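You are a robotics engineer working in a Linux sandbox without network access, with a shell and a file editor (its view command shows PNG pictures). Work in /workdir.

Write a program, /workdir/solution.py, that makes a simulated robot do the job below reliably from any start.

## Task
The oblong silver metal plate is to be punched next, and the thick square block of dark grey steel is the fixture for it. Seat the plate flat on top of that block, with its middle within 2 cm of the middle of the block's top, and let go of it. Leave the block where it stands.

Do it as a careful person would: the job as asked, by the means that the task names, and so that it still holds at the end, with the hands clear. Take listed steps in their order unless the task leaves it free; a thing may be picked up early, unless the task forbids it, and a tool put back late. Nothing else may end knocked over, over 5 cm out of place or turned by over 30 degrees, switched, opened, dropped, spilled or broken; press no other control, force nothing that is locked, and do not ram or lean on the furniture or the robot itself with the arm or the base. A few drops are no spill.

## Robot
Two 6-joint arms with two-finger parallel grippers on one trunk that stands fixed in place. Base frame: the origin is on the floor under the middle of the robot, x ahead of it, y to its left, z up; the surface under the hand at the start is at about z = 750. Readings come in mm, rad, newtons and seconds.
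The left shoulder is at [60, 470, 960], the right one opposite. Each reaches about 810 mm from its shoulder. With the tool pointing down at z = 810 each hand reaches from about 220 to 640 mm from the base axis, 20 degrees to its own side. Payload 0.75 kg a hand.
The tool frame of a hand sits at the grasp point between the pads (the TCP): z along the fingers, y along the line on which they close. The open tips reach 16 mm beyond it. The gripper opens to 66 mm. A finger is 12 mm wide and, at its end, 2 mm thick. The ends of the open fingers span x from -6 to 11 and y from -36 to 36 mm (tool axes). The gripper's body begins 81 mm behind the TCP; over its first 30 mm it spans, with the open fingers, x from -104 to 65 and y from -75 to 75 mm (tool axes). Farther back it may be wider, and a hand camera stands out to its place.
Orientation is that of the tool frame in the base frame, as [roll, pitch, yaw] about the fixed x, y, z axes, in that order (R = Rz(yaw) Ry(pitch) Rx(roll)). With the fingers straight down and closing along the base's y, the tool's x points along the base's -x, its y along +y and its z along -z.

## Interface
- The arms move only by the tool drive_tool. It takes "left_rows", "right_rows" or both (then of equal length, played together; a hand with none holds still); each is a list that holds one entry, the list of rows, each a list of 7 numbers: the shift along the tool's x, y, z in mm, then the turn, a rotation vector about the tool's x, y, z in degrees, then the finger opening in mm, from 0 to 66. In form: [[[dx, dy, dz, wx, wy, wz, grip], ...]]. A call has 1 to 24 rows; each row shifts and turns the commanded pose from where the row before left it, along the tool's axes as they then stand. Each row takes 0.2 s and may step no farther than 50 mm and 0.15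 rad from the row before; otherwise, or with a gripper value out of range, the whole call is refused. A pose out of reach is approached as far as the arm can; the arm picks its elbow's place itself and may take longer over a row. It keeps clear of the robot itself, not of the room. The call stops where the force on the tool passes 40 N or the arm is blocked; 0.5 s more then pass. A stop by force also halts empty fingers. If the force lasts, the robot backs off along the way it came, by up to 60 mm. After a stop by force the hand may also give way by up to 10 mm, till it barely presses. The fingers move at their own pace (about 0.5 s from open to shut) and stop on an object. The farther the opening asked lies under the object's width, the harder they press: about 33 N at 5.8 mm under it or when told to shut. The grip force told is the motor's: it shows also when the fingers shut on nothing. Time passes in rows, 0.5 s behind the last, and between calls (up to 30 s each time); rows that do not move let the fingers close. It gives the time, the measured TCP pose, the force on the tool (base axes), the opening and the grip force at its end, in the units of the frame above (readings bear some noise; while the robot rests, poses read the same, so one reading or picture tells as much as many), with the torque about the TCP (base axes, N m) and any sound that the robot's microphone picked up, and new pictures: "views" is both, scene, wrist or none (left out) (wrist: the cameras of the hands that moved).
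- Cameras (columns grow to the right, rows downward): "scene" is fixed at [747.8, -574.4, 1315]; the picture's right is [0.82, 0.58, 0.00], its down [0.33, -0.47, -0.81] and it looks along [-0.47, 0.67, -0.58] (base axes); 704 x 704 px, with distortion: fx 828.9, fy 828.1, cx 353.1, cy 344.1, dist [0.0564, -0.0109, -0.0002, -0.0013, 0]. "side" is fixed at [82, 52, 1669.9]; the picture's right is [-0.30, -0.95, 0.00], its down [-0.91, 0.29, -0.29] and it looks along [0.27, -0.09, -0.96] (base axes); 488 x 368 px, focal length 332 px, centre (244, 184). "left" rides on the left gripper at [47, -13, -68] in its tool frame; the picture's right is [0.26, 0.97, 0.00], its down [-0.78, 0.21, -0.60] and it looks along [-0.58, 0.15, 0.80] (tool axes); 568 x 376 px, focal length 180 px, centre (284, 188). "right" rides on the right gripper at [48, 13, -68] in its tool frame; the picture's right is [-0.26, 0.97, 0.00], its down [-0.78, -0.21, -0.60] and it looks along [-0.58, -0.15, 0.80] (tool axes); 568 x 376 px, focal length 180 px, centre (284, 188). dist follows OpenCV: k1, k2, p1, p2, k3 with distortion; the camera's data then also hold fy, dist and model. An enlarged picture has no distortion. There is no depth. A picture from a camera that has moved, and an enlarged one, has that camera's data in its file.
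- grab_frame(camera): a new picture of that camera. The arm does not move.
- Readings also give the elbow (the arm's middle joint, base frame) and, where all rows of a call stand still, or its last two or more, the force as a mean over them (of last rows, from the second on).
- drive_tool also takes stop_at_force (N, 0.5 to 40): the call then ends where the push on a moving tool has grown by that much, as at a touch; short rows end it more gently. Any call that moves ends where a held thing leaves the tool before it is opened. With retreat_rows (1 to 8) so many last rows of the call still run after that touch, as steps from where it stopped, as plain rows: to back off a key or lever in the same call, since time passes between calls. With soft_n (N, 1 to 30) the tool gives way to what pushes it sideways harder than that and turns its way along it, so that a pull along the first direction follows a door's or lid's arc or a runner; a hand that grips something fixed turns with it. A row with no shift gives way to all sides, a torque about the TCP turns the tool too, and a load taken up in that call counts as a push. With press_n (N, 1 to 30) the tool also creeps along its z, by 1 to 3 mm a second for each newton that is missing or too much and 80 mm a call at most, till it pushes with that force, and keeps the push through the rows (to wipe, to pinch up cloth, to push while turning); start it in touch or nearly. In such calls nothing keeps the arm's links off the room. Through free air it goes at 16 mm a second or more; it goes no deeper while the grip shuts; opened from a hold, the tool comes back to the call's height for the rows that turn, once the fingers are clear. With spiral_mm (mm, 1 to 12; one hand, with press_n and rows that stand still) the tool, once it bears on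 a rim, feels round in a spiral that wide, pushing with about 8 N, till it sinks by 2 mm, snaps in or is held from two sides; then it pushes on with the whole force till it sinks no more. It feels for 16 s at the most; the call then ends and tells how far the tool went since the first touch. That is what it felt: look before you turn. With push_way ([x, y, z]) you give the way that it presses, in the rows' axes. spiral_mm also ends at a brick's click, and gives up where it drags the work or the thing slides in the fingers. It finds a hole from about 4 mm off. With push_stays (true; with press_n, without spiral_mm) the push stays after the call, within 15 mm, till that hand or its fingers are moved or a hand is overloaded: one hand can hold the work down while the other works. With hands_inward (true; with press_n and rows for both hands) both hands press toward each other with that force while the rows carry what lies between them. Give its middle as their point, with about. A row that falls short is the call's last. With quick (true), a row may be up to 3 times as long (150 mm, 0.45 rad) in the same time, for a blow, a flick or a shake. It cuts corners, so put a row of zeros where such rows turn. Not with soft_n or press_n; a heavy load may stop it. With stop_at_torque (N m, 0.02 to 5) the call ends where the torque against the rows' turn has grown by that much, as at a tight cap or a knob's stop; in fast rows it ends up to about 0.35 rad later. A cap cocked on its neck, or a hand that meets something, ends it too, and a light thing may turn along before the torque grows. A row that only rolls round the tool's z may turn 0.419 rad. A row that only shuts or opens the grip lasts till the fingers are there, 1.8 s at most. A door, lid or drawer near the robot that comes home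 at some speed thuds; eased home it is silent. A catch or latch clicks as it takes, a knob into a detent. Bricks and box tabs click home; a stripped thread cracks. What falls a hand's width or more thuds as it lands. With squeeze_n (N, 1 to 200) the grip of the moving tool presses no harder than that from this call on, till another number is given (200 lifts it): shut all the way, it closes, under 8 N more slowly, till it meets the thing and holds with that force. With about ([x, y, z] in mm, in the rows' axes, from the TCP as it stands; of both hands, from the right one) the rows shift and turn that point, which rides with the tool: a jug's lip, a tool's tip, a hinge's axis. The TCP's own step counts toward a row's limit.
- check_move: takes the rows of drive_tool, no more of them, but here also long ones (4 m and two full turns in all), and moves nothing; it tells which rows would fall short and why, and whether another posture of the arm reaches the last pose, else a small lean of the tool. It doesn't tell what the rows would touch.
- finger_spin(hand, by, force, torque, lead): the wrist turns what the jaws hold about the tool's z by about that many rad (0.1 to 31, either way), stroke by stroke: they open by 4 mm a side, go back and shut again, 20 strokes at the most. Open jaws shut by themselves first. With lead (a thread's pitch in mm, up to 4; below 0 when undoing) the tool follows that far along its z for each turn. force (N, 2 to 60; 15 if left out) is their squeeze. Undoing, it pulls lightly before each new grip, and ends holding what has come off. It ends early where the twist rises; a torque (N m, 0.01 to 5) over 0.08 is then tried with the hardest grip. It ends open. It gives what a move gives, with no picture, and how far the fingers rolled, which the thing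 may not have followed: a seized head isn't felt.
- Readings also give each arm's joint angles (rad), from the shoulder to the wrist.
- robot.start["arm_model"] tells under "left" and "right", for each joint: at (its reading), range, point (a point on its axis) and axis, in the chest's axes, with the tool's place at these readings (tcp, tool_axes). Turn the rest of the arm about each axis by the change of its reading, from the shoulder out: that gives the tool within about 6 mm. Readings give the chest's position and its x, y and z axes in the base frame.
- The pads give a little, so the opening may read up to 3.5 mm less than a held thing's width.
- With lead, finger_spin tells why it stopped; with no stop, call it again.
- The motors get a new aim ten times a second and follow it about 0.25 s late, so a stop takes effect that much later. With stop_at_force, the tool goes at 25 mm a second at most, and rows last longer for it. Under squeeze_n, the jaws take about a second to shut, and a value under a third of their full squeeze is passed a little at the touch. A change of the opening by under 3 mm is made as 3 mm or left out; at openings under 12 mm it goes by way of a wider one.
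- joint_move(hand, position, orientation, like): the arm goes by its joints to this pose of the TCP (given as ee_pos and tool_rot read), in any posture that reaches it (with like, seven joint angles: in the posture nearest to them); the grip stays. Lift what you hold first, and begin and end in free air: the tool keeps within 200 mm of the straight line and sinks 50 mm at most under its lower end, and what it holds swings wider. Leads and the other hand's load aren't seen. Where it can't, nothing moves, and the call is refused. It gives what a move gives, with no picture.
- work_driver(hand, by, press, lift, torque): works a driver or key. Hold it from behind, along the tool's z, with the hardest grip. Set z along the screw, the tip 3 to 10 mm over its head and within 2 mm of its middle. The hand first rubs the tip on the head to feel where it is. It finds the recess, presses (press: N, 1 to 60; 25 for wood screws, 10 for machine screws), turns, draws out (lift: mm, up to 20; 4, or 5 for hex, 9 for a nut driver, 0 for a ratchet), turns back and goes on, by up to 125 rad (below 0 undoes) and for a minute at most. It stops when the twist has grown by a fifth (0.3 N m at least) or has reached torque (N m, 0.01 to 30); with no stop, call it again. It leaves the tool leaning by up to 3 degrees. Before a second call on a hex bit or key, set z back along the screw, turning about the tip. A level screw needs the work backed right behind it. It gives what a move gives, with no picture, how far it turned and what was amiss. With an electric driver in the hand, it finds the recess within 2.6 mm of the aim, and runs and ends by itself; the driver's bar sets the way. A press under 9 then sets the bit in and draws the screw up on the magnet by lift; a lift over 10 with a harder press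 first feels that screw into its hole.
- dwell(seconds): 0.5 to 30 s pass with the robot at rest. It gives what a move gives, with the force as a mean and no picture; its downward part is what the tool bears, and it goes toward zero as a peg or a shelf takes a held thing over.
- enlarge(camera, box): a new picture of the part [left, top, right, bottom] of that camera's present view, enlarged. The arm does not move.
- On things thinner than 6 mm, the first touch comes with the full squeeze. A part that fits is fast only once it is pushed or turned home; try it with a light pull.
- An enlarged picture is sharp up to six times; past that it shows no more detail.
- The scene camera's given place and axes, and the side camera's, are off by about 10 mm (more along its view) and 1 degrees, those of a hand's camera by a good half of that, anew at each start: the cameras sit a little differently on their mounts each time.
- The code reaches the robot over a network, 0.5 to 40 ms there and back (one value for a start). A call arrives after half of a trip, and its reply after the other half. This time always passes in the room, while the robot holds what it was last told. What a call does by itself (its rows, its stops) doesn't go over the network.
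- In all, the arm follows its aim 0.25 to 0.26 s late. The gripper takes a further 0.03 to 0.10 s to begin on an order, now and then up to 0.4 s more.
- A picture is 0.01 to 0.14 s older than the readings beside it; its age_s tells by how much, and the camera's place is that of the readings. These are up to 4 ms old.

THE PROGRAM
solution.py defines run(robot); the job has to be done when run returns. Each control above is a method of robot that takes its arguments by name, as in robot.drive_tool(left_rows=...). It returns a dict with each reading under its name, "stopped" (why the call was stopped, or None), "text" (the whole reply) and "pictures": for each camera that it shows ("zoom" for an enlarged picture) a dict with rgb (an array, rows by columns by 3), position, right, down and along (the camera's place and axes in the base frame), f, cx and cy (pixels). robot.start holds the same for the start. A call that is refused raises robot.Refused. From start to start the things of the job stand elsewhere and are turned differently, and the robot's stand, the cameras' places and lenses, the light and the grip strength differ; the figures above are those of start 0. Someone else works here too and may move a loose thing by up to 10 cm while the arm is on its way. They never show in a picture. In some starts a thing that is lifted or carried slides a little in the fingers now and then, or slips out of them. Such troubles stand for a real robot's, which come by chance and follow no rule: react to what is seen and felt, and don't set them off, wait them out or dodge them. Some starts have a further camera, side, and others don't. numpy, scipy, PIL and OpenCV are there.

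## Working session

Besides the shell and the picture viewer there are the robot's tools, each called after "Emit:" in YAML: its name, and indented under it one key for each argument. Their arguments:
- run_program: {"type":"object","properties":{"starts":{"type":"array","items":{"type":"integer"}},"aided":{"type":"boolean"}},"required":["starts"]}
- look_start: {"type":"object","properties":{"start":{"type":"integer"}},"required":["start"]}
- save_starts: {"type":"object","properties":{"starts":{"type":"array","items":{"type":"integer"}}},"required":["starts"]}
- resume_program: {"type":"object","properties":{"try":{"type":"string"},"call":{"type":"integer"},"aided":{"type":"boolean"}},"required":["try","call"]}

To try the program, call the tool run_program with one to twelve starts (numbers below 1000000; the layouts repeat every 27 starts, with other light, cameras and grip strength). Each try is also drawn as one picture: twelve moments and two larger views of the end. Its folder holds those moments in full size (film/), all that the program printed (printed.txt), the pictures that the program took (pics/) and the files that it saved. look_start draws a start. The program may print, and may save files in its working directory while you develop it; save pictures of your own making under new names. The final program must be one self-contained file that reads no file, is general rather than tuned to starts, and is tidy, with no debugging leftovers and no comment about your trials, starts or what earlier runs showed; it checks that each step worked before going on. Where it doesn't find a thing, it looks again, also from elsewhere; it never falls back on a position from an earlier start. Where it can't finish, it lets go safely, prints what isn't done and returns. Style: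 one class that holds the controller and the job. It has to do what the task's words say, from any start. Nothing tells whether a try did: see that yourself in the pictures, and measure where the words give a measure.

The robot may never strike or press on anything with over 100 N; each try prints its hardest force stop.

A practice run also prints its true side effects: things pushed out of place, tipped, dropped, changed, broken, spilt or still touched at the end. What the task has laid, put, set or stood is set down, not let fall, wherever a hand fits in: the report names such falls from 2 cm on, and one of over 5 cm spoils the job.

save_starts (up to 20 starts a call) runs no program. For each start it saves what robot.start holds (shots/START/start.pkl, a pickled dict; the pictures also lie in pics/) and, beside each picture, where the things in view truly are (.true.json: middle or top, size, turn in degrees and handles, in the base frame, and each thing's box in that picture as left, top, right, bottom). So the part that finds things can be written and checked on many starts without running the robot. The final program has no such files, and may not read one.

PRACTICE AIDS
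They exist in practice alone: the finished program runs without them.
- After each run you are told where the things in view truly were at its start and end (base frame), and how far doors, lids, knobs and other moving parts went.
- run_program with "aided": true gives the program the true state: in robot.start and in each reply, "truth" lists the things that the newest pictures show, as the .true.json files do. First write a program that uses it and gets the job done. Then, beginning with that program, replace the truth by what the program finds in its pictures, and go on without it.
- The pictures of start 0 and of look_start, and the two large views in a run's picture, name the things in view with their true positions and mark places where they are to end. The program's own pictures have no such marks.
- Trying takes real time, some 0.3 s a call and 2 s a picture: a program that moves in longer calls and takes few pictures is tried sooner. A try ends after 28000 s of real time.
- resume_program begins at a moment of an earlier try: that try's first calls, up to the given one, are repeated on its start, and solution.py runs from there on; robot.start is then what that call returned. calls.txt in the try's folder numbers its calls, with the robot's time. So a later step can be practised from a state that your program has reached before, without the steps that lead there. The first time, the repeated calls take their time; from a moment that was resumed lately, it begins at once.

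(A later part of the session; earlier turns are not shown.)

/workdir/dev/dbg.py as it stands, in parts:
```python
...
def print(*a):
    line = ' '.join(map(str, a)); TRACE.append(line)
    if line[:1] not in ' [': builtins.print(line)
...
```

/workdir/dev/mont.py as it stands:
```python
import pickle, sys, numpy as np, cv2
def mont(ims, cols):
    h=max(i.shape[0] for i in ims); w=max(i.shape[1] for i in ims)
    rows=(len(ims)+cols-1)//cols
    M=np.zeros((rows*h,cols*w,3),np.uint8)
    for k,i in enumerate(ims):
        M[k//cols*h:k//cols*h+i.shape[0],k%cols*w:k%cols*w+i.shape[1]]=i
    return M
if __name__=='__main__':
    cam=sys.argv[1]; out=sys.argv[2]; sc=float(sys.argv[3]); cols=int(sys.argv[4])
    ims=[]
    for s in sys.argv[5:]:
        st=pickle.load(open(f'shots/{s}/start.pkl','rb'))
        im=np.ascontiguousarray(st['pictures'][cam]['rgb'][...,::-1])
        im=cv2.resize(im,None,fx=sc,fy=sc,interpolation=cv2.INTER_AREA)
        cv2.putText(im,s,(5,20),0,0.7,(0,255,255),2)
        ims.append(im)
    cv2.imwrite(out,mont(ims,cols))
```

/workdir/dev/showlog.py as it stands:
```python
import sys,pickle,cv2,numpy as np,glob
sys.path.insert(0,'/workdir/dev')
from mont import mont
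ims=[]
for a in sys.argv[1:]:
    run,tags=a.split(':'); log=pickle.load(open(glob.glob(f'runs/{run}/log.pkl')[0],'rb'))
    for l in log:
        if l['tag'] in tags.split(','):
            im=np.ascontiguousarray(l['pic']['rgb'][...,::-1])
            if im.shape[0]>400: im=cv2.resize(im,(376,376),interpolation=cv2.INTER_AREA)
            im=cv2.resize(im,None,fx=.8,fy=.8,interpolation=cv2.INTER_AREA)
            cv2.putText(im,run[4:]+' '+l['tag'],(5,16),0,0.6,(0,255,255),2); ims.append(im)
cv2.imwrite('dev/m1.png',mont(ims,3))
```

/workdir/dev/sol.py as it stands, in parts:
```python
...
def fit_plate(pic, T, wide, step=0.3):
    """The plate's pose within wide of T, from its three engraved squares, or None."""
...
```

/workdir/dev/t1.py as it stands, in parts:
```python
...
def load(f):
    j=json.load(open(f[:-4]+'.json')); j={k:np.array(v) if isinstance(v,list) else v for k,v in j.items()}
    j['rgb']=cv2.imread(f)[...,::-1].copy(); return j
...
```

Emit:
run_program:
  starts: [42,29,31,32,33,36,37,41]
  aided: true

```text
start 42: the program ran to its end; ended at 121 s after 128 calls; force stops 0; side effects: none; picture: runs/019_start42/film.png
truly, at the start (base frame, mm): oblong blank backup plate middle [583.0, -98.0, 753.0], turned 143.0 degrees; punching block seat top [242.0, 86.0, 767.0], turned 37.0 degrees; laminated guide board middle [507.0, 280.0, 752.0], turned 180.0 degrees; grey node computer middle [637.0, 292.0, 772.0], turned 178.0 degrees; steel punching block middle [242.0, 86.0, 760.0], turned -53.0 degrees; red display wedge middle [444.0, -35.0, 759.0], turned 180.0 degrees; cased miner fan middle [661.0, 44.0, 784.0], turned to 0.0 degrees (shut 0.0, open 360.0); cased miner middle [640.0, 38.0, 772.0], turned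 -165.0 degrees; black computer lid middle [718.0, 180.0, 774.0], turned -180.0 degrees; black mini computer middle [718.0, 180.0, 762.0], turned -180.0 degrees; black touchscreen wallet middle [516.0, -187.0, 756.0], turned -169.0 degrees; orange opening pick middle [527.0, -154.0, 751.0], turned 176.0 degrees; white computer lid middle [770.0, 273.0, 774.0], turned -177.0 degrees; round power plug middle [509.0, -285.0, 755.0], turned 90.0 degrees; bare miner board middle [736.0, 87.0, 769.0], turned -167.0 degrees; bare miner board fan middle [757.0, 87.0, 779.0], turned to 0.0 degrees (shut 0.0, open 360.0)
truly, at the end (base frame, mm): oblong blank backup plate middle [240.0, 85.0, 770.0], turned -143.0 degrees; punching block seat top [241.0, 85.0, 767.0], turned 37.0 degrees; white charging plug middle [511.0, -485.0, 754.0], turned 90.0 degrees; chip card reader middle [500.0, -566.0, 771.0], turned 180.0 degrees; centre punch tip middle [473.0, 545.0, 758.0], slid to -0.0 (shut 0.0, open 12.0); automatic centre punch middle [533.0, 545.0, 758.0], turned 180.0 degrees; rubber stamp middle [460.0, -680.0, 790.0], turned -90.0 degrees; round power plug middle [509.0, -285.0, 755.0], turned 90.0 degrees; white charging lead middle [622.0, -440.0, 753.0]; teal chip card middle [620.0, -580.0, 753.0], turned 180.0 degrees; blue card tray middle [620.0, -580.0, 756.0], turned 180.0 degrees; laminated guide board middle [507.0, 280.0, 752.0], turned 180.0 degrees; spare washer middle [609.0, 584.0, 754.0], turned -95.0 degrees; grey plate tray middle [640.0, 485.0, 757.0], turned 180.0 degrees; round power lead middle [622.0, -331.0, 753.0]; microfibre cloth middle [316.0, 719.0, 753.0], its own corners [[145.0, 883.0, 753.0], [154.0, 559.0, 754.0], [477.0, 562.0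, 754.0], [468.0, 885.0, 755.0]], 100% lying open
truly, parts that move: cased miner fan turns from 0 (shut) to 360 (open) degrees: 0 at the start, 0 to 0 on the way, 0 at the end; bare miner board fan turns from 0 (shut) to 360 (open) degrees: 0 at the start, 0 to 0 on the way, 0 at the end; centre punch tip slides from 0 (shut) to 12 (open) mm: -0 at the start, -0 to -0 on the way, -0 at the end; wallet on key slides from 0 (shut) to 1 (open) mm: -0 at the start, -0 to -0 on the way, -0 at the end; wallet ok key slides from 0 (shut) to 1 (open) mm: -0 at the start, -0 to -0 on the way, -0 at the end; wallet f key slides from 0 (shut) to 1 (open) mm: -0 at the start, -0 to -0 on the way, -0 at the end; wallet down key slides from 0 (shut) to 1 (open) mm: -0 at the start, -0 to -0 on the way, -0 at the end; wallet delete key slides from 0 (shut) to 1 (open) mm: -0 at the start, -0 to -0 on the way, -0 at the end
The plate is seated in the block.
calls 128 time 120.9

start 29: the program ran to its end; ended at 86 s after 84 calls; force stops 0; side effects: none; picture: runs/019_start29/film.png
truly, at the start (base frame, mm): oblong blank backup plate middle [583.0, -48.0, 753.0], turned 143.0 degrees; punching block seat top [321.0, 43.0, 767.0], turned -33.0 degrees; steel punching block middle [321.0, 43.0, 760.0], turned -123.0 degrees; red display wedge middle [444.0, 15.0, 759.0], turned 180.0 degrees; touchscreen wallet side button middle [481.0, -107.0, 757.0], slid to -0.0 (shut 0.0, open 0.0); round power plug middle [509.0, -235.0, 755.0], turned 90.0 degrees; black touchscreen wallet middle [516.0, -137.0, 756.0], turned -169.0 degrees; orange opening pick middle [527.0, -104.0, 751.0], turned 176.0 degrees; clear usb dongle middle [558.0, -77.0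, 755.0], turned 68.0 degrees; laminated guide board middle [507.0, 330.0, 752.0], turned 180.0 degrees; handwritten note card middle [595.0, -129.0, 751.0], turned -176.0 degrees; round power lead middle [622.0, -281.0, 753.0]; cased miner middle [640.0, 88.0, 772.0], turned -165.0 degrees; wallet down key middle [670.0, -150.0, 766.0], slid to -0.0 (shut 0.0, open 1.0); cased miner fan middle [661.0, 94.0, 784.0], turned to 0.0 degrees (shut 0.0, open 360.0); wallet ok key middle [670.0, -139.0, 766.0], slid to -0.0 (shut 0.0, open 1.0)
truly, at the end (base frame, mm): oblong blank backup plate middle [320.0, 43.0, 770.0], turned 147.0 degrees; punching block seat top [321.0, 43.0, 767.0], turned -33.0 degrees; chip card reader middle [500.0, -516.0, 771.0], turned 180.0 degrees; white charging plug middle [511.0, -435.0, 754.0], turned 90.0 degrees; rubber stamp middle [460.0, -630.0, 790.0], turned -90.0 degrees; automatic centre punch middle [533.0, 595.0, 758.0], turned 180.0 degrees; laminated guide board middle [507.0, 330.0, 752.0], turned 180.0 degrees; teal chip card middle [620.0, -530.0, 753.0], turned 180.0 degrees; blue card tray middle [620.0, -530.0, 756.0], turned 180.0 degrees; white charging lead middle [622.0, -390.0, 753.0]; grey plate tray middle [640.0, 535.0, 757.0], turned 180.0 degrees; round power plug middle [509.0, -235.0, 755.0], turned 90.0 degrees; grey node computer middle [637.0, 342.0, 772.0], turned 178.0 degrees; spare washer middle [609.0, 634.0, 754.0], turned -95.0 degrees; voucher card middle [615.0, -660.0, 751.0], turned 180.0 degrees; round power lead middle [622.0, -281.0, 753.0]
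truly, parts that move: touchscreen wallet side button slides from 0 (shut) to 0 (open) mm: -0 at the start, -0 to -0 on the way, -0 at the end; wallet down key slides from 0 (shut) to 1 (open) mm: -0 at the start, -0 to -0 on the way, -0 at the end; cased miner fan turns from 0 (shut) to 360 (open) degrees: 0 at the start, 0 to 0 on the way, 0 at the end; wallet ok key slides from 0 (shut) to 1 (open) mm: -0 at the start, -0 to -0 on the way, -0 at the end; wallet on key slides from 0 (shut) to 1 (open) mm: -0 at the start, -0 to -0 on the way, -0 at the end; wallet f key slides from 0 (shut) to 1 (open) mm: -0 at the start, -0 to -0 on the way, -0 at the end; wallet delete key slides from 0 (shut) to 1 (open) mm: -0 at the start, -0 to -0 on the way, -0 at the end; wallet up key slides from 0 (shut) to 1 (open) mm: -0 at the start, -0 to -0 on the way, -0 at the end
The plate is seated in the block.
calls 84 time 85.6

start 31: the program ran to its end; ended at 145 s after 160 calls; force stops 0; side effects: none; picture: runs/019_start31/film.png
truly, at the start (base frame, mm): oblong blank backup plate middle [583.0, -98.0, 753.0], turned 143.0 degrees; punching block seat top [268.0, 124.0, 767.0], turned 4.0 degrees; touchscreen wallet side button middle [481.0, -157.0, 757.0], slid to -0.0 (shut 0.0, open 0.0); black touchscreen wallet middle [516.0, -187.0, 756.0], turned -169.0 degrees; red display wedge middle [444.0, -35.0, 759.0], turned -180.0 degrees; orange opening pick middle [527.0, -154.0, 751.0], turned 176.0 degrees; round power plug middle [510.0, -285.0, 755.0], turned 90.0 degrees; laminated guide board middle [507.0, 280.0, 752.0], turned 180.0 degrees; clear usb dongle middle [558.0, -127.0, 755.0], turned 69.0 degrees; steel punching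 block middle [268.0, 124.0, 760.0], turned -86.0 degrees; handwritten note card middle [595.0, -179.0, 751.0], turned -176.0 degrees; grey node computer middle [637.0, 293.0, 772.0], turned 178.0 degrees; wallet on key middle [669.0, -178.0, 766.0], slid to -0.0 (shut 0.0, open 1.0); wallet ok key middle [670.0, -189.0, 766.0], slid to -0.0 (shut 0.0, open 1.0); wallet down key middle [670.0, -199.0, 766.0], slid to -0.0 (shut 0.0, open 1.0); wallet f key middle [680.0, -178.0, 766.0], slid to -0.0 (shut 0.0, open 1.0)
truly, at the end (base frame, mm): oblong blank backup plate middle [267.0, 124.0, 770.0], turned -176.0 degrees; punching block seat top [267.0, 124.0, 767.0], turned 4.0 degrees; white charging plug middle [511.0, -485.0, 754.0], turned 90.0 degrees; chip card reader middle [500.0, -566.0, 771.0], turned -180.0 degrees; automatic centre punch middle [533.0, 545.0, 758.0], turned 180.0 degrees; rubber stamp middle [460.0, -680.0, 790.0], turned -90.0 degrees; round power plug middle [510.0, -285.0, 755.0], turned 90.0 degrees; laminated guide board middle [507.0, 280.0, 752.0], turned 180.0 degrees; white charging lead middle [622.0, -439.0, 753.0]; spare washer middle [609.0, 584.0, 754.0], turned -95.0 degrees; grey plate tray middle [640.0, 485.0, 757.0], turned 180.0 degrees; teal chip card middle [620.0, -580.0, 753.0], turned 180.0 degrees; blue card tray middle [620.0, -580.0, 756.0], turned -180.0 degrees; round power lead middle [622.0, -331.0, 753.0]; spare washer middle [609.0, 616.0, 754.0], turned -146.0 degrees; microfibre cloth middle [316.0, 719.0, 753.0], its own corners [[145.0, 883.0, 753.0], [154.0, 559.0, 754.0], [477.0, 562.0, 754.0], [468.0, 885.0, 755.0]], 100% lying open
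truly, parts that move: touchscreen wallet side button slides from 0 (shut) to 0 (open) mm: -0 at the start, -0 to -0 on the way, -0 at the end; wallet on key slides from 0 (shut) to 1 (open) mm: -0 at the start, -0 to -0 on the way, -0 at the end; wallet ok key slides from 0 (shut) to 1 (open) mm: -0 at the start, -0 to -0 on the way, -0 at the end; wallet down key slides from 0 (shut) to 1 (open) mm: -0 at the start, -0 to -0 on the way, -0 at the end; wallet f key slides from 0 (shut) to 1 (open) mm: -0 at the start, -0 to -0 on the way, -0 at the end; signer select button slides from 0 (shut) to 0 (open) mm: -0 at the start, -0 to -0 on the way, -0 at the end; wallet delete key slides from 0 (shut) to 1 (open) mm: -0 at the start, -0 to -0 on the way, -0 at the end; wallet up key slides from 0 (shut) to 1 (open) mm: -0 at the start, -0 to -0 on the way, -0 at the end
The plate is seated in the block.
calls 160 time 145.2

start 32: the program ran to its end; ended at 257 s after 290 calls; force stops 0; side effects: none; picture: runs/019_start32/film.png
truly, at the start (base frame, mm): oblong blank backup plate middle [633.0, -148.0, 753.0], turned 143.0 degrees; punching block seat top [309.0, 83.0, 767.0], turned 70.0 degrees; steel punching block middle [309.0, 83.0, 760.0], turned -20.0 degrees; touchscreen wallet side button middle [531.0, -207.0, 757.0], slid to -0.0 (shut 0.0, open 0.0); red display wedge middle [494.0, -85.0, 759.0], turned 180.0 degrees; black touchscreen wallet middle [566.0, -237.0, 756.0], turned -169.0 degrees; orange opening pick middle [577.0, -204.0, 751.0], turned 176.0 degrees; round power plug middle [559.0, -335.0, 755.0], turned 90.0 degrees; clear usb dongle middle [608.0, -177.0, 755.0], turned 68.0 degrees; laminated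 guide board middle [557.0, 230.0, 752.0], turned 180.0 degrees; handwritten note card middle [645.0, -229.0, 751.0], turned -176.0 degrees
truly, at the end (base frame, mm): oblong blank backup plate middle [309.0, 83.0, 770.0], turned 160.0 degrees; punching block seat top [309.0, 83.0, 767.0], turned 70.0 degrees; white charging plug middle [561.0, -535.0, 754.0], turned 90.0 degrees; chip card reader middle [550.0, -616.0, 771.0], turned 180.0 degrees; round power plug middle [559.0, -335.0, 755.0], turned 90.0 degrees; microfibre cloth middle [366.0, 669.0, 753.0], its own corners [[195.0, 833.0, 753.0], [204.0, 509.0, 754.0], [527.0, 512.0, 754.0], [518.0, 835.0, 755.0]], 100% lying open; rubber stamp middle [510.0, -730.0, 790.0], turned -90.0 degrees; spare washer middle [659.0, 534.0, 754.0], turned -95.0 degrees; white charging lead middle [672.0, -490.0, 753.0]; spare washer middle [659.0, 566.0, 754.0], turned -146.0 degrees; black touchscreen wallet middle [566.0, -237.0, 756.0], turned -169.0 degrees; round power lead middle [672.0, -381.0, 753.0]; laminated guide board middle [557.0, 230.0, 752.0], turned 180.0 degrees; touchscreen wallet side button middle [531.0, -207.0, 757.0], slid to -0.0 (shut 0.0, open 0.0); grey plate tray middle [690.0, 435.0, 757.0], turned 180.0 degrees; yellow washer tray middle [690.0, 550.0, 757.0], turned 180.0 degrees
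truly, parts that move: touchscreen wallet side button slides from 0 (shut) to 0 (open) mm: -0 at the start, -0 to -0 on the way, -0 at the end; cased miner reset button slides from 0 (shut) to 1 (open) mm: -0 at the start, -0 to -0 on the way, -0 at the end; cased miner page button slides from 0 (shut) to 1 (open) mm: -0 at the start, -0 to -0 on the way, -0 at the end; signer select button slides from 0 (shut) to 0 (open) mm: -0 at the start, -0 to -0 on the way, -0 at the end; cased miner fan turns from 0 (shut) to 360 (open) degrees: 0 at the start, 0 to 0 on the way, 0 at the end; wallet on key slides from 0 (shut) to 1 (open) mm: -0 at the start, -0 to -0 on the way, -0 at the end; wallet ok key slides from 0 (shut) to 1 (open) mm: -0 at the start, -0 to -0 on the way, -0 at the end; wallet down key slides from 0 (shut) to 1 (open) mm: -0 at the start, -0 to -0 on the way, -0 at the end
Setback: the plate does not lie flat in the pocket.
The plate is seated in the block.
calls 290 time 257.1

start 33: the program ran to its end; ended at 280 s after 383 calls; force stops 0; side effects: none; picture: runs/019_start33/film.png
truly, at the start (base frame, mm): oblong blank backup plate middle [583.0, -98.0, 753.0], turned 143.0 degrees; punching block seat top [290.0, 101.0, 767.0], turned 174.0 degrees; spray bottle middle [210.0, -825.0, 885.0], turned -90.0 degrees; sponge middle [340.0, -825.0, 766.0]; rubber stamp middle [460.0, -680.0, 790.0], turned -90.0 degrees; steel punching block middle [290.0, 101.0, 760.0], turned 84.0 degrees; laminated guide board middle [507.0, 280.0, 752.0], turned 180.0 degrees; ink pad middle [463.0, -815.0, 759.0], turned -90.0 degrees; chip card reader middle [500.0, -566.0, 771.0], turned -180.0 degrees; red display wedge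 middle [444.0, -35.0, 759.0], turned -180.0 degrees; ink pad lid middle [537.0, -815.0, 753.0], turned to 180.0 degrees (shut 0.0, open 180.0); grey node computer middle [637.0, 293.0, 772.0], turned 178.0 degrees; voucher card middle [615.0, -710.0, 751.0], turned -180.0 degrees; cased miner middle [640.0, 38.0, 772.0], turned -165.0 degrees; cased miner fan middle [661.0, 45.0, 784.0], turned to 0.0 degrees (shut 0.0, open 360.0); white charging plug middle [511.0, -485.0, 754.0], turned 90.0 degrees
truly, at the end (base frame, mm): oblong blank backup plate middle [289.0, 101.0, 771.0], turned 174.0 degrees; punching block seat top [290.0, 101.0, 767.0], turned 174.0 degrees; white charging plug middle [511.0, -485.0, 754.0], turned 90.0 degrees; chip card reader middle [500.0, -566.0, 771.0], turned -180.0 degrees; automatic centre punch middle [533.0, 545.0, 758.0], turned 180.0 degrees; rubber stamp middle [460.0, -680.0, 790.0], turned -90.0 degrees; round power plug middle [510.0, -285.0, 755.0], turned 90.0 degrees; laminated guide board middle [507.0, 280.0, 752.0], turned 180.0 degrees; white charging lead middle [622.0, -439.0, 753.0]; teal chip card middle [620.0, -580.0, 753.0], turned 180.0 degrees; blue card tray middle [620.0, -580.0, 756.0], turned -180.0 degrees; spare washer middle [609.0, 584.0, 754.0], turned -95.0 degrees; grey plate tray middle [640.0, 485.0, 757.0], turned 180.0 degrees; spare washer middle [609.0, 616.0, 754.0], turned -146.0 degrees; round power lead middle [622.0, -331.0, 753.0]; microfibre cloth middle [316.0, 719.0, 753.0], its own corners [[145.0, 883.0, 753.0], [154.0, 559.0, 754.0], [477.0, 562.0, 754.0], [468.0, 885.0, 755.0]], 100% lying open
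truly, parts that move: ink pad lid turns from 0 (shut) to 180 (open) degrees: 180 at the start, 180 to 180 on the way, 180 at the end; cased miner fan turns from 0 (shut) to 360 (open) degrees: 0 at the start, 0 to 0 on the way, 0 at the end; cased miner reset button slides from 0 (shut) to 1 (open) mm: -0 at the start, -0 to -0 on the way, -0 at the end; cased miner page button slides from 0 (shut) to 1 (open) mm: -0 at the start, -0 to -0 on the way, -0 at the end; wallet on key slides from 0 (shut) to 1 (open) mm: -0 at the start, -0 to -0 on the way, -0 at the end; wallet ok key slides from 0 (shut) to 1 (open) mm: -0 at the start, -0 to -0 on the way, -0 at the end; wallet f key slides from 0 (shut) to 1 (open) mm: -0 at the start, -0 to -0 on the way, -0 at the end; wallet down key slides from 0 (shut) to 1 (open) mm: -0 at the start, -0 to -0 on the way, -0 at the end
Setback: the plate does not lie flat in the pocket.
Setback: the plate is not seen where it was.
Setback: the plate is not seen where it was.
Setback: the plate is not seen where it was.
Setback: the plate is not seen where it was.
Setback: the plate is not seen where it was.
Setback: the plate is not seen where it was.
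Setback: the plate is not seen where it was.
Setback: the plate is not seen where it was.
Setback: the plate is not seen where it was.
Setback: the plate is not seen where it was.
Setback: the plate is not seen where it was.
Not done: the plate is not seated flat in the block.
calls 383 time 279.6

start 36: the program ran to its end; ended at 126 s after 135 calls; force stops 0; side effects: none; picture: runs/019_start36/film.png
truly, at the start (base frame, mm): oblong blank backup plate middle [583.0, -148.0, 753.0], turned 143.0 degrees; punching block seat top [352.0, 33.0, 767.0], turned 10.0 degrees; touchscreen wallet side button middle [481.0, -207.0, 757.0], slid to -0.0 (shut 0.0, open 0.0); red display wedge middle [444.0, -85.0, 759.0], turned 180.0 degrees; steel punching block middle [352.0, 33.0, 760.0], turned -80.0 degrees; black touchscreen wallet middle [516.0, -237.0, 756.0], turned -169.0 degrees; orange opening pick middle [527.0, -204.0, 751.0], turned 176.0 degrees; clear usb dongle middle [558.0, -177.0, 755.0], turned 68.0 degrees; round power plug middle [509.0, -335.0, 755.0], turned 90.0 degrees; handwritten note card middle [595.0, -229.0, 751.0], turned -176.0 degrees; laminated guide board middle [507.0, 230.0, 752.0], turned 180.0 degrees; wallet on key middle [669.0, -229.0, 766.0], slid to -0.0 (shut 0.0, open 1.0); wallet ok key middle [670.0, -239.0, 766.0], slid to -0.0 (shut 0.0, open 1.0); wallet down key middle [670.0, -250.0, 766.0], slid to -0.0 (shut 0.0, open 1.0); wallet f key middle [680.0, -228.0, 766.0], slid to -0.0 (shut 0.0, open 1.0); wallet delete key middle [680.0, -239.0, 766.0], slid to -0.0 (shut 0.0, open 1.0)
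truly, at the end (base frame, mm): oblong blank backup plate middle [353.0, 34.0, 770.0], turned -170.0 degrees; punching block seat top [352.0, 34.0, 767.0], turned 10.0 degrees; automatic centre punch middle [533.0, 495.0, 758.0], turned 180.0 degrees; white charging plug middle [511.0, -535.0, 754.0], turned 90.0 degrees; chip card reader middle [500.0, -616.0, 771.0], turned 180.0 degrees; round power plug middle [509.0, -335.0, 755.0], turned 90.0 degrees; microfibre cloth middle [316.0, 669.0, 753.0], its own corners [[145.0, 833.0, 753.0], [154.0, 509.0, 754.0], [477.0, 512.0, 754.0], [468.0, 835.0, 755.0]], 100% lying open; white charging lead middle [622.0, -490.0, 753.0]; round power lead middle [622.0, -381.0, 753.0]; grey plate tray middle [640.0, 435.0, 757.0], turned 180.0 degrees; rubber stamp middle [460.0, -730.0, 790.0], turned -90.0 degrees; yellow washer tray middle [640.0, 550.0, 757.0], turned 180.0 degrees; black touchscreen wallet middle [516.0, -237.0, 756.0], turned -169.0 degrees; laminated guide board middle [507.0, 230.0, 752.0], turned 180.0 degrees; touchscreen wallet side button middle [481.0, -207.0, 757.0], slid to -0.0 (shut 0.0, open 0.0); teal chip card middle [620.0, -630.0, 753.0], turned 180.0 degrees
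truly, parts that move: touchscreen wallet side button slides from 0 (shut) to 0 (open) mm: -0 at the start, -0 to -0 on the way, -0 at the end; wallet on key slides from 0 (shut) to 1 (open) mm: -0 at the start, -0 to -0 on the way, -0 at the end; wallet ok key slides from 0 (shut) to 1 (open) mm: -0 at the start, -0 to -0 on the way, -0 at the end; wallet down key slides from 0 (shut) to 1 (open) mm: -0 at the start, -0 to -0 on the way, -0 at the end; wallet f key slides from 0 (shut) to 1 (open) mm: -0 at the start, -0 to -0 on the way, -0 at the end; wallet delete key slides from 0 (shut) to 1 (open) mm: -0 at the start, -0 to -0 on the way, -0 at the end; cased miner fan turns from 0 (shut) to 360 (open) degrees: 0 at the start, 0 to 0 on the way, 0 at the end; wallet e key slides from 0 (shut) to 1 (open) mm: -0 at the start, -0 to -0 on the way, -0 at the end
The plate is seated in the block.
calls 135 time 125.7

start 37: the program ran to its end; ended at 212 s after 199 calls; force stops 0; side effects: none; picture: runs/019_start37/film.png
truly, at the start (base frame, mm): oblong blank backup plate middle [633.0, -148.0, 753.0], turned 143.0 degrees; punching block seat top [357.0, -11.0, 767.0], turned 163.0 degrees; steel punching block middle [357.0, -11.0, 760.0], turned 73.0 degrees; black touchscreen wallet middle [566.0, -237.0, 756.0], turned -169.0 degrees; round power plug middle [560.0, -335.0, 755.0], turned 90.0 degrees; red display wedge middle [494.0, -85.0, 759.0], turned -180.0 degrees; orange opening pick middle [577.0, -204.0, 751.0], turned 176.0 degrees; laminated guide board middle [557.0, 230.0, 752.0], turned 180.0 degrees; clear usb dongle middle [608.0, -177.0, 755.0], turned 69.0 degrees; handwritten note card middle [645.0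, -229.0, 751.0], turned -176.0 degrees; cased miner reset button middle [656.0, -50.0, 778.0], slid to -0.0 (shut 0.0, open 1.0); round power lead middle [672.0, -381.0, 753.0]
truly, at the end (base frame, mm): oblong blank backup plate middle [357.0, -13.0, 770.0], turned -107.0 degrees; punching block seat top [357.0, -12.0, 767.0], turned 163.0 degrees; white charging plug middle [561.0, -535.0, 754.0], turned 90.0 degrees; microfibre cloth middle [366.0, 669.0, 753.0], its own corners [[195.0, 833.0, 753.0], [204.0, 509.0, 754.0], [527.0, 512.0, 754.0], [518.0, 835.0, 755.0]], 100% lying open; chip card reader middle [550.0, -616.0, 771.0], turned -180.0 degrees; round power plug middle [560.0, -335.0, 755.0], turned 90.0 degrees; rubber stamp middle [510.0, -730.0, 790.0], turned -90.0 degrees; laminated guide board middle [557.0, 230.0, 752.0], turned 180.0 degrees; white charging lead middle [672.0, -489.0, 753.0]; grey plate tray middle [690.0, 435.0, 757.0], turned 180.0 degrees; black touchscreen wallet middle [566.0, -237.0, 756.0], turned -169.0 degrees; yellow washer tray middle [690.0, 550.0, 757.0], turned -180.0 degrees; round power lead middle [672.0, -381.0, 753.0]; teal chip card middle [670.0, -630.0, 753.0], turned 180.0 degrees; blue card tray middle [670.0, -630.0, 756.0], turned -180.0 degrees; orange opening pick middle [577.0, -204.0, 751.0], turned 176.0 degrees
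truly, parts that move: cased miner reset button slides from 0 (shut) to 1 (open) mm: -0 at the start, -0 to -0 on the way, -0 at the end; cased miner page button slides from 0 (shut) to 1 (open) mm: -0 at the start, -0 to -0 on the way, -0 at the end; cased miner fan turns from 0 (shut) to 360 (open) degrees: 0 at the start, 0 to 0 on the way, 0 at the end; signer select button slides from 0 (shut) to 0 (open) mm: -0 at the start, -0 to -0 on the way, -0 at the end; wallet on key slides from 0 (shut) to 1 (open) mm: -0 at the start, -0 to -0 on the way, -0 at the end; wallet ok key slides from 0 (shut) to 1 (open) mm: -0 at the start, -0 to -0 on the way, -0 at the end; wallet down key slides from 0 (shut) to 1 (open) mm: -0 at the start, -0 to -0 on the way, -0 at the end; wallet f key slides from 0 (shut) to 1 (open) mm: -0 at the start, -0 to -0 on the way, -0 at the end
Setback: the plate is not seen where it was.
Setback: the plate is not seen where it was.
The plate is seated in the block.
calls 199 time 212.3

start 41: the program ran to its end; ended at 131 s after 136 calls; force stops 0; side effects: none; picture: runs/019_start41/film.png
truly, at the start (base frame, mm): oblong blank backup plate middle [633.0, -148.0, 753.0], turned 143.0 degrees; punching block seat top [273.0, -3.0, 767.0], turned -43.0 degrees; round power plug middle [559.0, -335.0, 755.0], turned 90.0 degrees; steel punching block middle [273.0, -3.0, 760.0], turned -133.0 degrees; black touchscreen wallet middle [566.0, -237.0, 756.0], turned -169.0 degrees; orange opening pick middle [577.0, -204.0, 751.0], turned 176.0 degrees; round power lead middle [672.0, -381.0, 753.0]; handwritten note card middle [645.0, -229.0, 751.0], turned -176.0 degrees; clear usb dongle middle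 [608.0, -177.0, 755.0], turned 68.0 degrees; white charging plug middle [561.0, -535.0, 754.0], turned 90.0 degrees; red display wedge middle [494.0, -85.0, 759.0], turned 180.0 degrees; white charging lead middle [672.0, -490.0, 753.0]; wallet ok key middle [720.0, -239.0, 766.0], slid to -0.0 (shut 0.0, open 1.0); wallet on key middle [719.0, -229.0, 766.0], slid to -0.0 (shut 0.0, open 1.0); clear keypad wallet middle [734.0, -258.0, 759.0], turned -178.0 degrees; wallet f key middle [730.0, -228.0, 766.0], slid to -0.0 (shut 0.0, open 1.0)
truly, at the end (base frame, mm): oblong blank backup plate middle [272.0, -4.0, 770.0], turned -133.0 degrees; punching block seat top [273.0, -3.0, 767.0], turned -43.0 degrees; white charging plug middle [561.0, -535.0, 754.0], turned 90.0 degrees; automatic centre punch middle [583.0, 495.0, 758.0], turned 180.0 degrees; chip card reader middle [550.0, -616.0, 771.0], turned 180.0 degrees; microfibre cloth middle [366.0, 669.0, 753.0], its own corners [[195.0, 833.0, 753.0], [204.0, 509.0, 754.0], [527.0, 512.0, 754.0], [518.0, 835.0, 755.0]], 100% lying open; round power plug middle [559.0, -335.0, 755.0], turned 90.0 degrees; rubber stamp middle [510.0, -730.0, 790.0], turned -90.0 degrees; white charging lead middle [672.0, -490.0, 753.0]; spare washer middle [659.0, 534.0, 754.0], turned -95.0 degrees; black touchscreen wallet middle [566.0, -237.0, 756.0], turned -169.0 degrees; spare washer middle [659.0, 566.0, 754.0], turned -146.0 degrees; round power lead middle [672.0, -381.0, 753.0]; laminated guide board middle [557.0, 230.0, 752.0], turned 180.0 degrees; grey plate tray middle [690.0, 435.0, 757.0], turned 180.0 degrees; spare washer middle [690.0, 534.0, 754.0], turned -112.0 degrees
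truly, parts that move: wallet ok key slides from 0 (shut) to 1 (open) mm: -0 at the start, -0 to -0 on the way, -0 at the end; wallet on key slides from 0 (shut) to 1 (open) mm: -0 at the start, -0 to -0 on the way, -0 at the end; wallet f key slides from 0 (shut) to 1 (open) mm: -0 at the start, -0 to -0 on the way, -0 at the end; signer select button slides from 0 (shut) to 0 (open) mm: -0 at the start, -0 to -0 on the way, -0 at the end; wallet down key slides from 0 (shut) to 1 (open) mm: -0 at the start, -0 to -0 on the way, -0 at the end; wallet delete key slides from 0 (shut) to 1 (open) mm: -0 at the start, -0 to -0 on the way, -0 at the end; wallet up key slides from 0 (shut) to 1 (open) mm: -0 at the start, -0 to -0 on the way, -0 at the end; wallet e key slides from 0 (shut) to 1 (open) mm: -0 at the start, -0 to -0 on the way, -0 at the end
The plate is seated in the block.
calls 136 time 131.2
```

```bash
cd /workdir && sed -n '/== lower/,$p' runs/019_start33/trace.txt | grep -v "^  grip" | cut -c1-215 | sed 's/\(free [0-9.]* steps\).*\( [^ ]* [^ ]* [^ ]* [^ ]*\) [^ ]*$/\1 ..\2/' | head -78
```

```text
[39 49s] == lower right
  move [293.  84. 799.] lean 28 miss [0.1 1.  0.6] [-0.   0.2  0.1] push 4.0 F [-8.6, -19.0, 3.3]
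  see#41 right block B [293.6  90.8 767.9] [82.9  1.3  3.1] rel [-4.2  2.1 17.4] [-0.5  5.8 -0.7] tip [-3.3  0.2 -3. ] TRUE [287.0, 96.0, 785.0] 174.0 5 B [290.0, 101.0] 84.0
    free 4.5 steps .. -1.7/-1.2/3.0 -1.8/-3.7/3.4 -1.3/-2.1/4.2 -0.1/-0.8/4.3
  creep 6 False left [ 0.2 -0.2  0.7] [-0.2  0.2  0. ] F [-10.0, -19.4, 3.5]
  see#48 right block B [294.   91.5 768.4] [82.8  1.3  2.9] rel [-2.8  2.1 10.1] [ 0.2  5.9 -0.1] tip [-3.3  0.2 -3. ] TRUE [287.0, 98.0, 778.0] 174.0 5 B [290.0, 101.0] 84.0
    free 4.5 steps -0.3/-0.8/2.8
  creep 1 False left [ 0.8 -0.1  0.5] [-0.  -0.1 -0.2] F [-10.7, -19.2, 2.4]
  see#50 right block B [294.   91.7 768.1] [82.8  2.4  2.9] rel [-2.7  1.5  9.3] [ 0.2  4.7 -0.1] tip [-3.3  0.2 -3. ] TRUE [288.0, 98.0, 777.0] 174.0 5 B [290.0, 101.0] 84.0
    free 4.5 steps .. -1.0/-0.2/6.2 -1.1/-0.1/5.7 -1.2/-0.4/6.7 -0.9/0.0/8.4
  creep 12 True left [-0.9  0.5 -3.8] [-0.6  0.1  0.1] F [-0.7, -2.9, 9.0]
  see#63 right block B [294.6  91.6 768.1] [82.9  2.6  3. ] rel [0.1 1.8 4.6] [-0.1  0.6  0. ] tip [-3.2  0.2 -3. ] TRUE [288.0, 101.0, 772.0] 174.0 1 B [290.0, 101.0] 84.0
[65 68s] == work_home right
  move [296.  78. 826.] lean 28 miss [-1.9  0.8 -6.5] [-0.3 -0.2 -0.1] push -8.5 F [9.2, 20.5, -6.9]
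  see#68 right block B [292.2  90.2 767.2] [82.9  2.   2.8] rel [0.4 1.4 4.1] [-0.1  3.6  3.8] TRUE [288.0, 101.0, 772.0] 174.0 5 B [290.0, 101.0] 84.0
  move [285.  88. 798.] lean 28 miss [ 1.6 -0.   7. ] [ 0.4  0.2 -0.3] push 5.3 F [-8.3, -18.1, 4.5]
    free 5.3 steps .. -2.0/-0.3/7.6 -1.9/-0.1/7.3 -2.0/-0.6/8.8 -1.5/-0.1/9.7
  creep 24 True left [-0.1  0.4 -8.7] [ 0.  -0.2  0.6] F [-3.0, -7.0, 10.4]
    free 5.3 steps .. -0.0/0.0/15.9 -0.0/0.0/17.7 -0.0/0.1/16.2 -0.0/0.1/15.8
  creep 8 True left [-0.8 -1.3 -5.2] [-0.1 -0.  -0.1] F [-11.3, -15.5, 15.6]
  move [293.  76. 825.] lean 28 miss [-1.7 -1.3 -6.8] [-0.2  0.1  0.4] push -9.2 F [9.7, 19.7, -7.7]
  see#106 right block B [292.4  90.9 767.2] [82.9  2.   2.8] rel [0.3 1.3 3.1] [-0.1  0.4  3.8] TRUE [288.0, 101.0, 771.0] 174.0 4 B [290.0, 101.0] 84.0
  move [284.  94. 797.] lean 28 miss [1.8 0.5 6.1] [ 0.6 -0.5 -0.2] push 4.6 F [-8.1, -19.5, 3.8]
    free 4.6 steps .. -2.0/-0.2/6.2 -2.0/-0.2/8.6 -1.9/-0.1/8.5 -1.9/-0.0/10.5
  creep 24 True left [ -0.5   0.  -10. ] [-0.1 -0.1  0. ] F [9.5, 19.5, 12.0]
    free 4.6 steps .. -0.0/0.0/16.6 -0.0/0.0/15.6 -0.0/-0.1/14.4 -0.0/-0.0/15.0
  creep 8 True left [-0.  -2.7 -5.1] [ 0.1  0.3 -0.1] F [-7.6, -2.8, 15.4]
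  move [293.  77. 825.] lean 28 miss [-1.1  0.8 -5.9] [-0.3  0.7  0.3] push -8.3 F [8.7, 18.2, -6.9]
  see#144 right block B [292.2  90.8 767.5] [83.  2.  3.] rel [0.3 1.6 3.2] [-0.2  0.4  3.6] TRUE [288.0, 101.0, 771.0] 174.0 4 B [290.0, 101.0] 84.0
  move [283.  94. 797.] lean 28 miss [ 1.3 -0.6  7.3] [-0.  -0.3 -0.2] push 4.9 F [-7.0, -18.5, 4.1]
    free 4.9 steps .. -2.0/-0.2/7.2 -1.9/-0.2/7.0 -1.9/0.0/7.6 -1.9/-0.0/9.5
  creep 24 True left [-0.8  0.5 -9.8] [-0.2  0.   0.1] F [1.6, 3.8, 14.7]
    free 4.9 steps .. -0.0/0.0/17.8 -0.0/-0.0/18.1 -0.0/-0.0/18.4 -0.0/0.0/19.5
  creep 8 True left [-0.5 -3.  -5. ] [-0.2 -0.2  0.4] F [-5.7, 1.2, 19.9]
  move [293.  77. 825.] lean 28 miss [-0.9  0.5 -6.8] [-0.1 -0.1  0.3] push -8.8 F [9.1, 18.7, -7.4]
  see#182 right block B [292.3  90.3 767.1] [83.   2.   2.8] rel [0.3 1.3 3.1] [-0.1  0.4  3.8] TRUE [288.0, 101.0, 771.0] 174.0 4 B [290.0, 101.0] 84.0
  move [284.  93. 797.] lean 28 miss [ 2.2 -0.5  5.2] [ 0.2 -0.  -0.3] push 4.5 F [-9.2, -17.8, 3.8]
    free 4.5 steps .. -2.0/0.1/9.4 -2.0/-0.3/9.0 -1.9/-0.3/9.7 -1.9/0.0/10.5
  creep 24 True left [ -0.3   0.5 -10.1] [ 0.  -0.1 -0.1] F [2.2, 4.6, 17.1]
    free 4.5 steps .. -0.0/-0.0/18.6 -0.0/0.1/19.4 -0.0/-0.1/22.1 -0.0/-0.0/22.1
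  creep 8 True left [-0.8 -2.8 -5. ] [-0.2  0.  -0.4] F [-3.3, 1.9, 20.7]
  move [293.  76. 825.] lean 28 miss [-3.4 -1.1 -5.7] [-0.1  0.2 -0. ] push -9.9 F [9.3, 20.1, -8.3]
  see#220 right block B [292.6  90.5 766.5] [82.9  1.8  2.9] rel [-0.1  1.5  3.6] [-0.1  0.5  3.6] TRUE [288.0, 101.0, 771.0] 174.0 4 B [290.0, 101.0] 84.0
  move [284.  93. 797.] lean 28 miss [2.8 0.1 6.5] [-0.2 -0.3 -0.2] push 5.5 F [-7.8, -20.5, 4.7]
    free 5.5 steps .. -2.0/-0.0/8.7 -2.0/-0.1/8.0 -2.0/0.1/10.3 -1.9/0.0/10.1
  creep 24 True left [-1.3  0.5 -9.9] [-0.3  0.2  0. ] F [3.0, 7.2, 17.4]
    free 5.5 steps .. -0.0/0.0/19.2 -0.0/0.4/22.2 -0.0/-0.1/21.5 0.0/-0.1/21.5
  creep 8 True left [-0.9 -2.1 -5.4] [-0.4 -0.1  0. ] F [-0.9, 8.6, 20.9]
  move [294.  76. 824.] lean 28 miss [-0.9  0.  -6.2] [-0.1  0.4  0.1] push -9.3 F [9.1, 19.7, -7.8]
  see#258 right block B [292.3  90.6 767.3] [83.   1.9  2.9] rel [0.2 0.7 3.2] [-0.1  0.4  3.7] TRUE [289.0, 101.0, 771.0] 174.0 4 B [290.0, 101.0] 84.0
Setback: the plate does not lie flat in the pocket.
  move [ 400. -470.  999.] lean 0 miss [-3.5  0.3 -3.1] [1.8 0.4 0. ] push 4.2 F [-14.7, 1.6, -6.1]
[261 231s] == inspect plate left
  move [295. 116. 868.] lean 15 miss [ 3.5  3.1 -3.6] [ 1.1 -0.5  0.3] push 5.5 F [-7.8, 10.9, 2.1]
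  see#264 left plate NONE at [284.4  75.1 755. ] TRUE [289.0, 101.0, 771.0] 174.0 4 B [290.0, 101.0] 84.0
  see#265 left plate NONE at [264.1  80.7 755. ] TRUE [289.0, 101.0, 771.0] 174.0 4 B [290.0, 101.0] 84.0
  see#266 left plate NONE at [424.5 -24.7 755. ] TRUE [289.0, 101.0, 771.0] 174.0 4 B [290.0, 101.0] 84.0
  see#267 left plate NONE at [412.2 -12.8 755. ] TRUE [289.0, 101.0, 771.0] 174.0 4 B [290.0, 101.0] 84.0
  see#268 left plate NONE at [254.   58.1 755. ] TRUE [289.0, 101.0, 771.0] 174.0 4 B [290.0, 101.0] 84.0
  see#269 left plate NONE at [190.1  18.7 755. ] TRUE [289.0, 101.0, 771.0] 174.0 4 B [290.0, 101.0] 84.0
  see#270 left plate NONE at [291.8  91.  755. ] TRUE [289.0, 101.0, 771.0] 174.0 4 B [290.0, 101.0] 84.0
Setback: the plate is not seen where it was.
[270 235s] == locate plate left
  see#272 scene plate P [299.5 108.5 756. ] [173.5  -2.9   0. ] TRUE [289.0, 101.0, 771.0] 174.0 4 B [290.0, 101.0] 84.0
[272 235s] == inspect plate left
  move [302. 133. 868.] lean 15 miss [ 0.7 -1.6 -1.8] [-0.1  0.1 -0. ] push -8.5 F [9.8, -12.2, -4.4]
  see#275 left plate NONE at [282.9  73.8 755. ] TRUE [289.0, 101.0, 771.0] 174.0 4 B [290.0, 101.0] 84.0
  see#276 left plate NONE at [425.6 -11.  755. ] TRUE [289.0, 101.0, 771.0] 174.0 4 B [290.0, 101.0] 84.0
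  see#277 left plate NONE at [262.5  80.  755. ] TRUE [289.0, 101.0, 771.0] 174.0 4 B [290.0, 101.0] 84.0
  see#278 left plate NONE at [279.5  53.5 755. ] TRUE [289.0, 101.0, 771.0] 174.0 4 B [290.0, 101.0] 84.0
  see#279 left plate NONE at [252.4  57.4 755. ] TRUE [289.0, 101.0, 771.0] 174.0 4 B [290.0, 101.0] 84.0
  see#280 left plate NONE at [472.6  18.8 755. ] TRUE [289.0, 101.0, 771.0] 174.0 4 B [290.0, 101.0] 84.0
  see#281 left plate NONE at [299.5 108.5 755. ] TRUE [289.0, 101.0, 771.0] 174.0 4 B [290.0, 101.0] 84.0
Setback: the plate is not seen where it was.
[281 240s] == locate plate left
  see#283 scene plate P [299.4 108.5 755.9] [173.5  -2.9   0. ] TRUE [289.0, 101.0, 771.0] 174.0 4 B [290.0, 101.0] 84.0
[283 240s] == inspect plate left
  move [302. 133. 868.] lean 15 miss [0.3 1.5 0.5] [ 0.3  0.3 -0.1] push -9.8 F [7.7, -10.7, -6.3]
```

```bash
cd /workdir && sed -n '/== lower/,$p' runs/019_start32/trace.txt | grep -v "^  grip\|^  move\|^    free" | cut -c1-170; grep -B3 Setback runs/019_start37/trace.txt | cut -c1-170
```

```text
[37 44s] == lower right
  see#39 right block B [315.6  73.  772.8] [63.8  0.3  4.1] rel [-3.6 -0.1 18.9] [-0.6  5.6 -0.8] tip [-3.2  0.3 -3.4] TRUE [308.0, 79.0, 786.0] 159.0 5 B [309.0, 83.0] -
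  creep 6 False left [ 0.3  0.1 -0.2] [-0.  -0.1  0.2] F [-4.7, -8.4, 4.2]
  see#46 right block B [316.4  73.  773.3] [63.6  0.5  3.9] rel [-3.1 -0.5  9.8] [0.1 5.9 0.2] tip [-3.2  0.3 -3.4] TRUE [308.0, 80.0, 778.0] 160.0 6 B [309.0, 83.0] -20.
  creep 6 False left [-0.9 -0.   1.2] [-0.6  0.3  0. ] F [-1.0, -4.0, 2.2]
  see#53 right block B [316.3  73.  773.4] [63.6  0.5  3.8] rel [-1.  -1.5  7.1] [0.1 5.4 0.1] tip [-3.2  0.3 -3.4] TRUE [310.0, 81.0, 775.0] 160.0 5 B [309.0, 83.0] -20.
  creep 11 True left [-1.1 -0.1 -4.5] [-0.3  0.1 -0. ] F [3.4, 6.6, 9.8]
  see#65 right block B [316.4  73.2 773.3] [63.6  0.5  3.9] rel [ 0.1 -0.5  4.2] [ 0.   5.7 -0.1] tip [-3.2  0.3 -3.4] TRUE [309.0, 83.0, 772.0] 160.0 6 B [309.0, 83.0] -
[67 66s] == work_home right
  see#70 right block B [314.5  73.9 773. ] [63.9  0.2  4.3] rel [-0.1 -0.3  3.4] [-0.2  3.8 -0. ] TRUE [309.0, 82.0, 771.0] 160.0 3 B [309.0, 83.0] -20.0
  creep 19 True left [-0.4  0.1 -9.9] [-0.   0.   0.1] F [1.2, 3.7, 11.9]
  creep 8 True left [-0.   0.5 -4.4] [-0.4  0.2  0.4] F [-0.2, -2.4, 17.0]
  see#103 right block B [314.7  73.7 773.1] [63.9  0.3  4.3] rel [-0.8 -0.3  3.4] [-0.5  3.8 -0.2] TRUE [309.0, 82.0, 771.0] 159.0 4 B [309.0, 83.0] -20.0
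  creep 23 True left [-0.8  0.1 -9.9] [-0.1  0.1 -0. ] F [-2.4, 2.8, 14.6]
  creep 8 True left [-0.3  1.  -4.7] [-0.6  0.2  0.1] F [-7.3, -14.3, 19.2]
  see#140 right block B [314.9  73.4 773.4] [63.9  0.3  4.2] rel [-0.6 -0.9  3.2] [-0.5  3.8  0. ] TRUE [309.0, 82.0, 771.0] 159.0 3 B [309.0, 83.0] -20.0
  creep 24 True left [-0.9 -0.4 -9.5] [-0.2 -0.   0.1] F [0.5, 4.7, 14.4]
  creep 8 True left [-0.3  1.2 -4.6] [-0.4  0.3  0.1] F [-1.7, -4.7, 20.0]
  see#178 right block B [314.7  73.5 773.2] [63.9  0.3  4.2] rel [-0.6 -0.8  3.2] [-0.5  3.8 -0. ] TRUE [309.0, 82.0, 771.0] 159.0 3 B [309.0, 83.0] -20.0
  creep 24 True left [-1.4  0.4 -9.9] [-0.5 -0.  -0.1] F [7.3, 12.2, 16.5]
  creep 5 True left [-0.   0.4 -4.6] [-0.3  0.1  0.1] F [-6.7, -19.1, 22.1]
  see#213 right block B [314.8  73.5 772.8] [63.9  0.3  4.3] rel [-0.6  0.   3.4] [-0.6  3.8 -0.1] TRUE [309.0, 82.0, 771.0] 159.0 3 B [309.0, 83.0] -20.0
  creep 24 True left [-1.5  0.  -9.8] [-0.2  0.2  0. ] F [4.3, 5.3, 16.3]
  creep 6 True left [ 0.1 -0.  -5.1] [-0.4  0.2  0.1] F [-8.2, -17.1, 21.8]
  see#249 right block B [315.2  73.7 772.8] [63.8  0.2  4.2] rel [0.1 0.5 3.5] [-0.6  3.8  0. ] TRUE [309.0, 83.0, 771.0] 159.0 3 B [309.0, 83.0] -20.0
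Setback: the plate does not lie flat in the pocket.
[252 218s] == inspect plate left
  see#255 left plate P [311.   87.4 774.4] [161.3   0.1   3.2] TRUE [309.0, 83.0, 771.0] 159.0 3 B [309.0, 83.0] -20.0
[255 223s] == inspect block left
  see#258 left block B [311.3  88.1 770.6] [71.8 -0.   0.1] rel [-0.2  0.2  3.2] [-0.5  3.2 -0. ] TRUE [309.0, 83.0, 771.0] 159.0 3 B [309.0, 83.0] -20.0
  fingers [ 4.2  2.  -3.8] 0.75 singles [ 4.   2.  -3.6] 0.70 [ 4.2  2.  -3.8] 0.78 [ 4.2  2.  -3.8] 0.78
[258 224s] == work_home left
  see#260 left block B [310.9  86.8 770.8] [-18.3   0.   -0.2] rel [-0.3 -0.3  3.4] [-0.4 -0.1 -2.9] TRUE [309.0, 83.0, 771.0] 159.0 3 B [309.0, 83.0] -20.0
  creep 14 True left [ -0.9   0.8 -10.7] [0.1 0.  0.1] F [2.0, -5.9, 13.0]
  creep 8 True left [ 0.9  0.4 -3.1] [-0.2 -0.   0.3] F [0.0, -10.2, 17.4]
  see#288 left block B [310.7  87.  770.9] [-18.4   0.1  -0.1] rel [ 0.4 -0.3  2.2] [ 0.1 -0.   0.4] TRUE [309.0, 83.0, 770.0] 160.0 0 B [309.0, 83.0] -20.0
[288 251s] == withdraw left
The plate is seated in the block.
calls 290 time 257.1
  see#74 left plate P [304.8 114.2 755.9] [172.9   1.1  -3.3] TRUE [309.0, 113.0, 752.0] 176.0 0 B [357.0, -11.0] 73.0
  move [303. 113. 774.] lean 17 miss [-1.   0.2  0.3] [ 0.2 -0.  -0. ] push 5.7 F [-6.5, 9.4, 5.5]
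  see#76 left plate NONE at [304.8 114.2 755.9] TRUE [286.0, 167.0, 752.0] 162.0 0 B [357.0, -11.0] 73.0
Setback: the plate is not seen where it was.
--
  see#88 left plate NONE at [333.8 -15.2 755. ] TRUE [286.0, 167.0, 752.0] 162.0 0 B [357.0, -11.0] 73.0
  see#89 left plate NONE at [377.2 -12.7 755. ] TRUE [286.0, 167.0, 752.0] 162.0 0 B [357.0, -11.0] 73.0
  see#90 left plate NONE at [304.8 114.2 755. ] TRUE [286.0, 167.0, 752.0] 162.0 0 B [357.0, -11.0] 73.0
Setback: the plate is not seen where it was.
```

```bash
cd /workdir && python3 dev/showlog.py 019_start33:263,270,281 >/dev/null 2>&1; cat > dev/t28.py <<'E'
import pickle,time,sys
exec(open('dev/sol.py').read())
np.set_printoptions(precision=1,suppress=True)
L={e['tag']:e for e in pickle.load(open('runs/019_start33/log.pkl','rb'))}
for tag in ('264','270','281'):
    e=L[tag]; pic=e['pic']; G=e['guess']
    for s in (1,.92,.85,.78,.7):
        T=G.copy(); T[:3,3]=pic['position']+s*(G[:3,3]-pic['position'])
        t=time.time(); r=fit_plate(pic,T,26)
        print(tag,s,T[:3,3],None if r is None else r[:3,3],round(time.time()-t,2))
E
python3 dev/t28.py
```

```text
264 1 [284.4  75.1 755. ] None 0.03
264 0.92 [285.2  83.6 768.1] [285.4  93.1 782.2] 0.03
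264 0.85 [285.9  91.  779.6] [285.4  93.1 782.2] 0.03
264 0.78 [286.6  98.4 791.1] [285.4  93.1 782.2] 0.03
264 0.7 [287.3 106.9 804.3] [285.4  93.1 782.2] 0.03
270 1 [291.8  91.  755. ] None 0.03
270 0.92 [292.   98.2 768.1] [285.4  93.1 782.2] 0.03
270 0.85 [292.2 104.5 779.6] [285.4  93.1 782.2] 0.03
270 0.78 [292.3 110.8 791.1] [285.4  93.1 782.2] 0.03
270 0.7 [292.5 118.  804.3] [285.4  93.1 782.2] 0.03
281 1 [299.5 108.5 755. ] None 0.03
281 0.92 [299.4 115.4 768.2] None 0.03
281 0.85 [299.3 121.4 779.7] None 0.03
281 0.78 [299.2 127.5 791.3] None 0.03
281 0.7 [299.1 134.4 804.5] None 0.03
```

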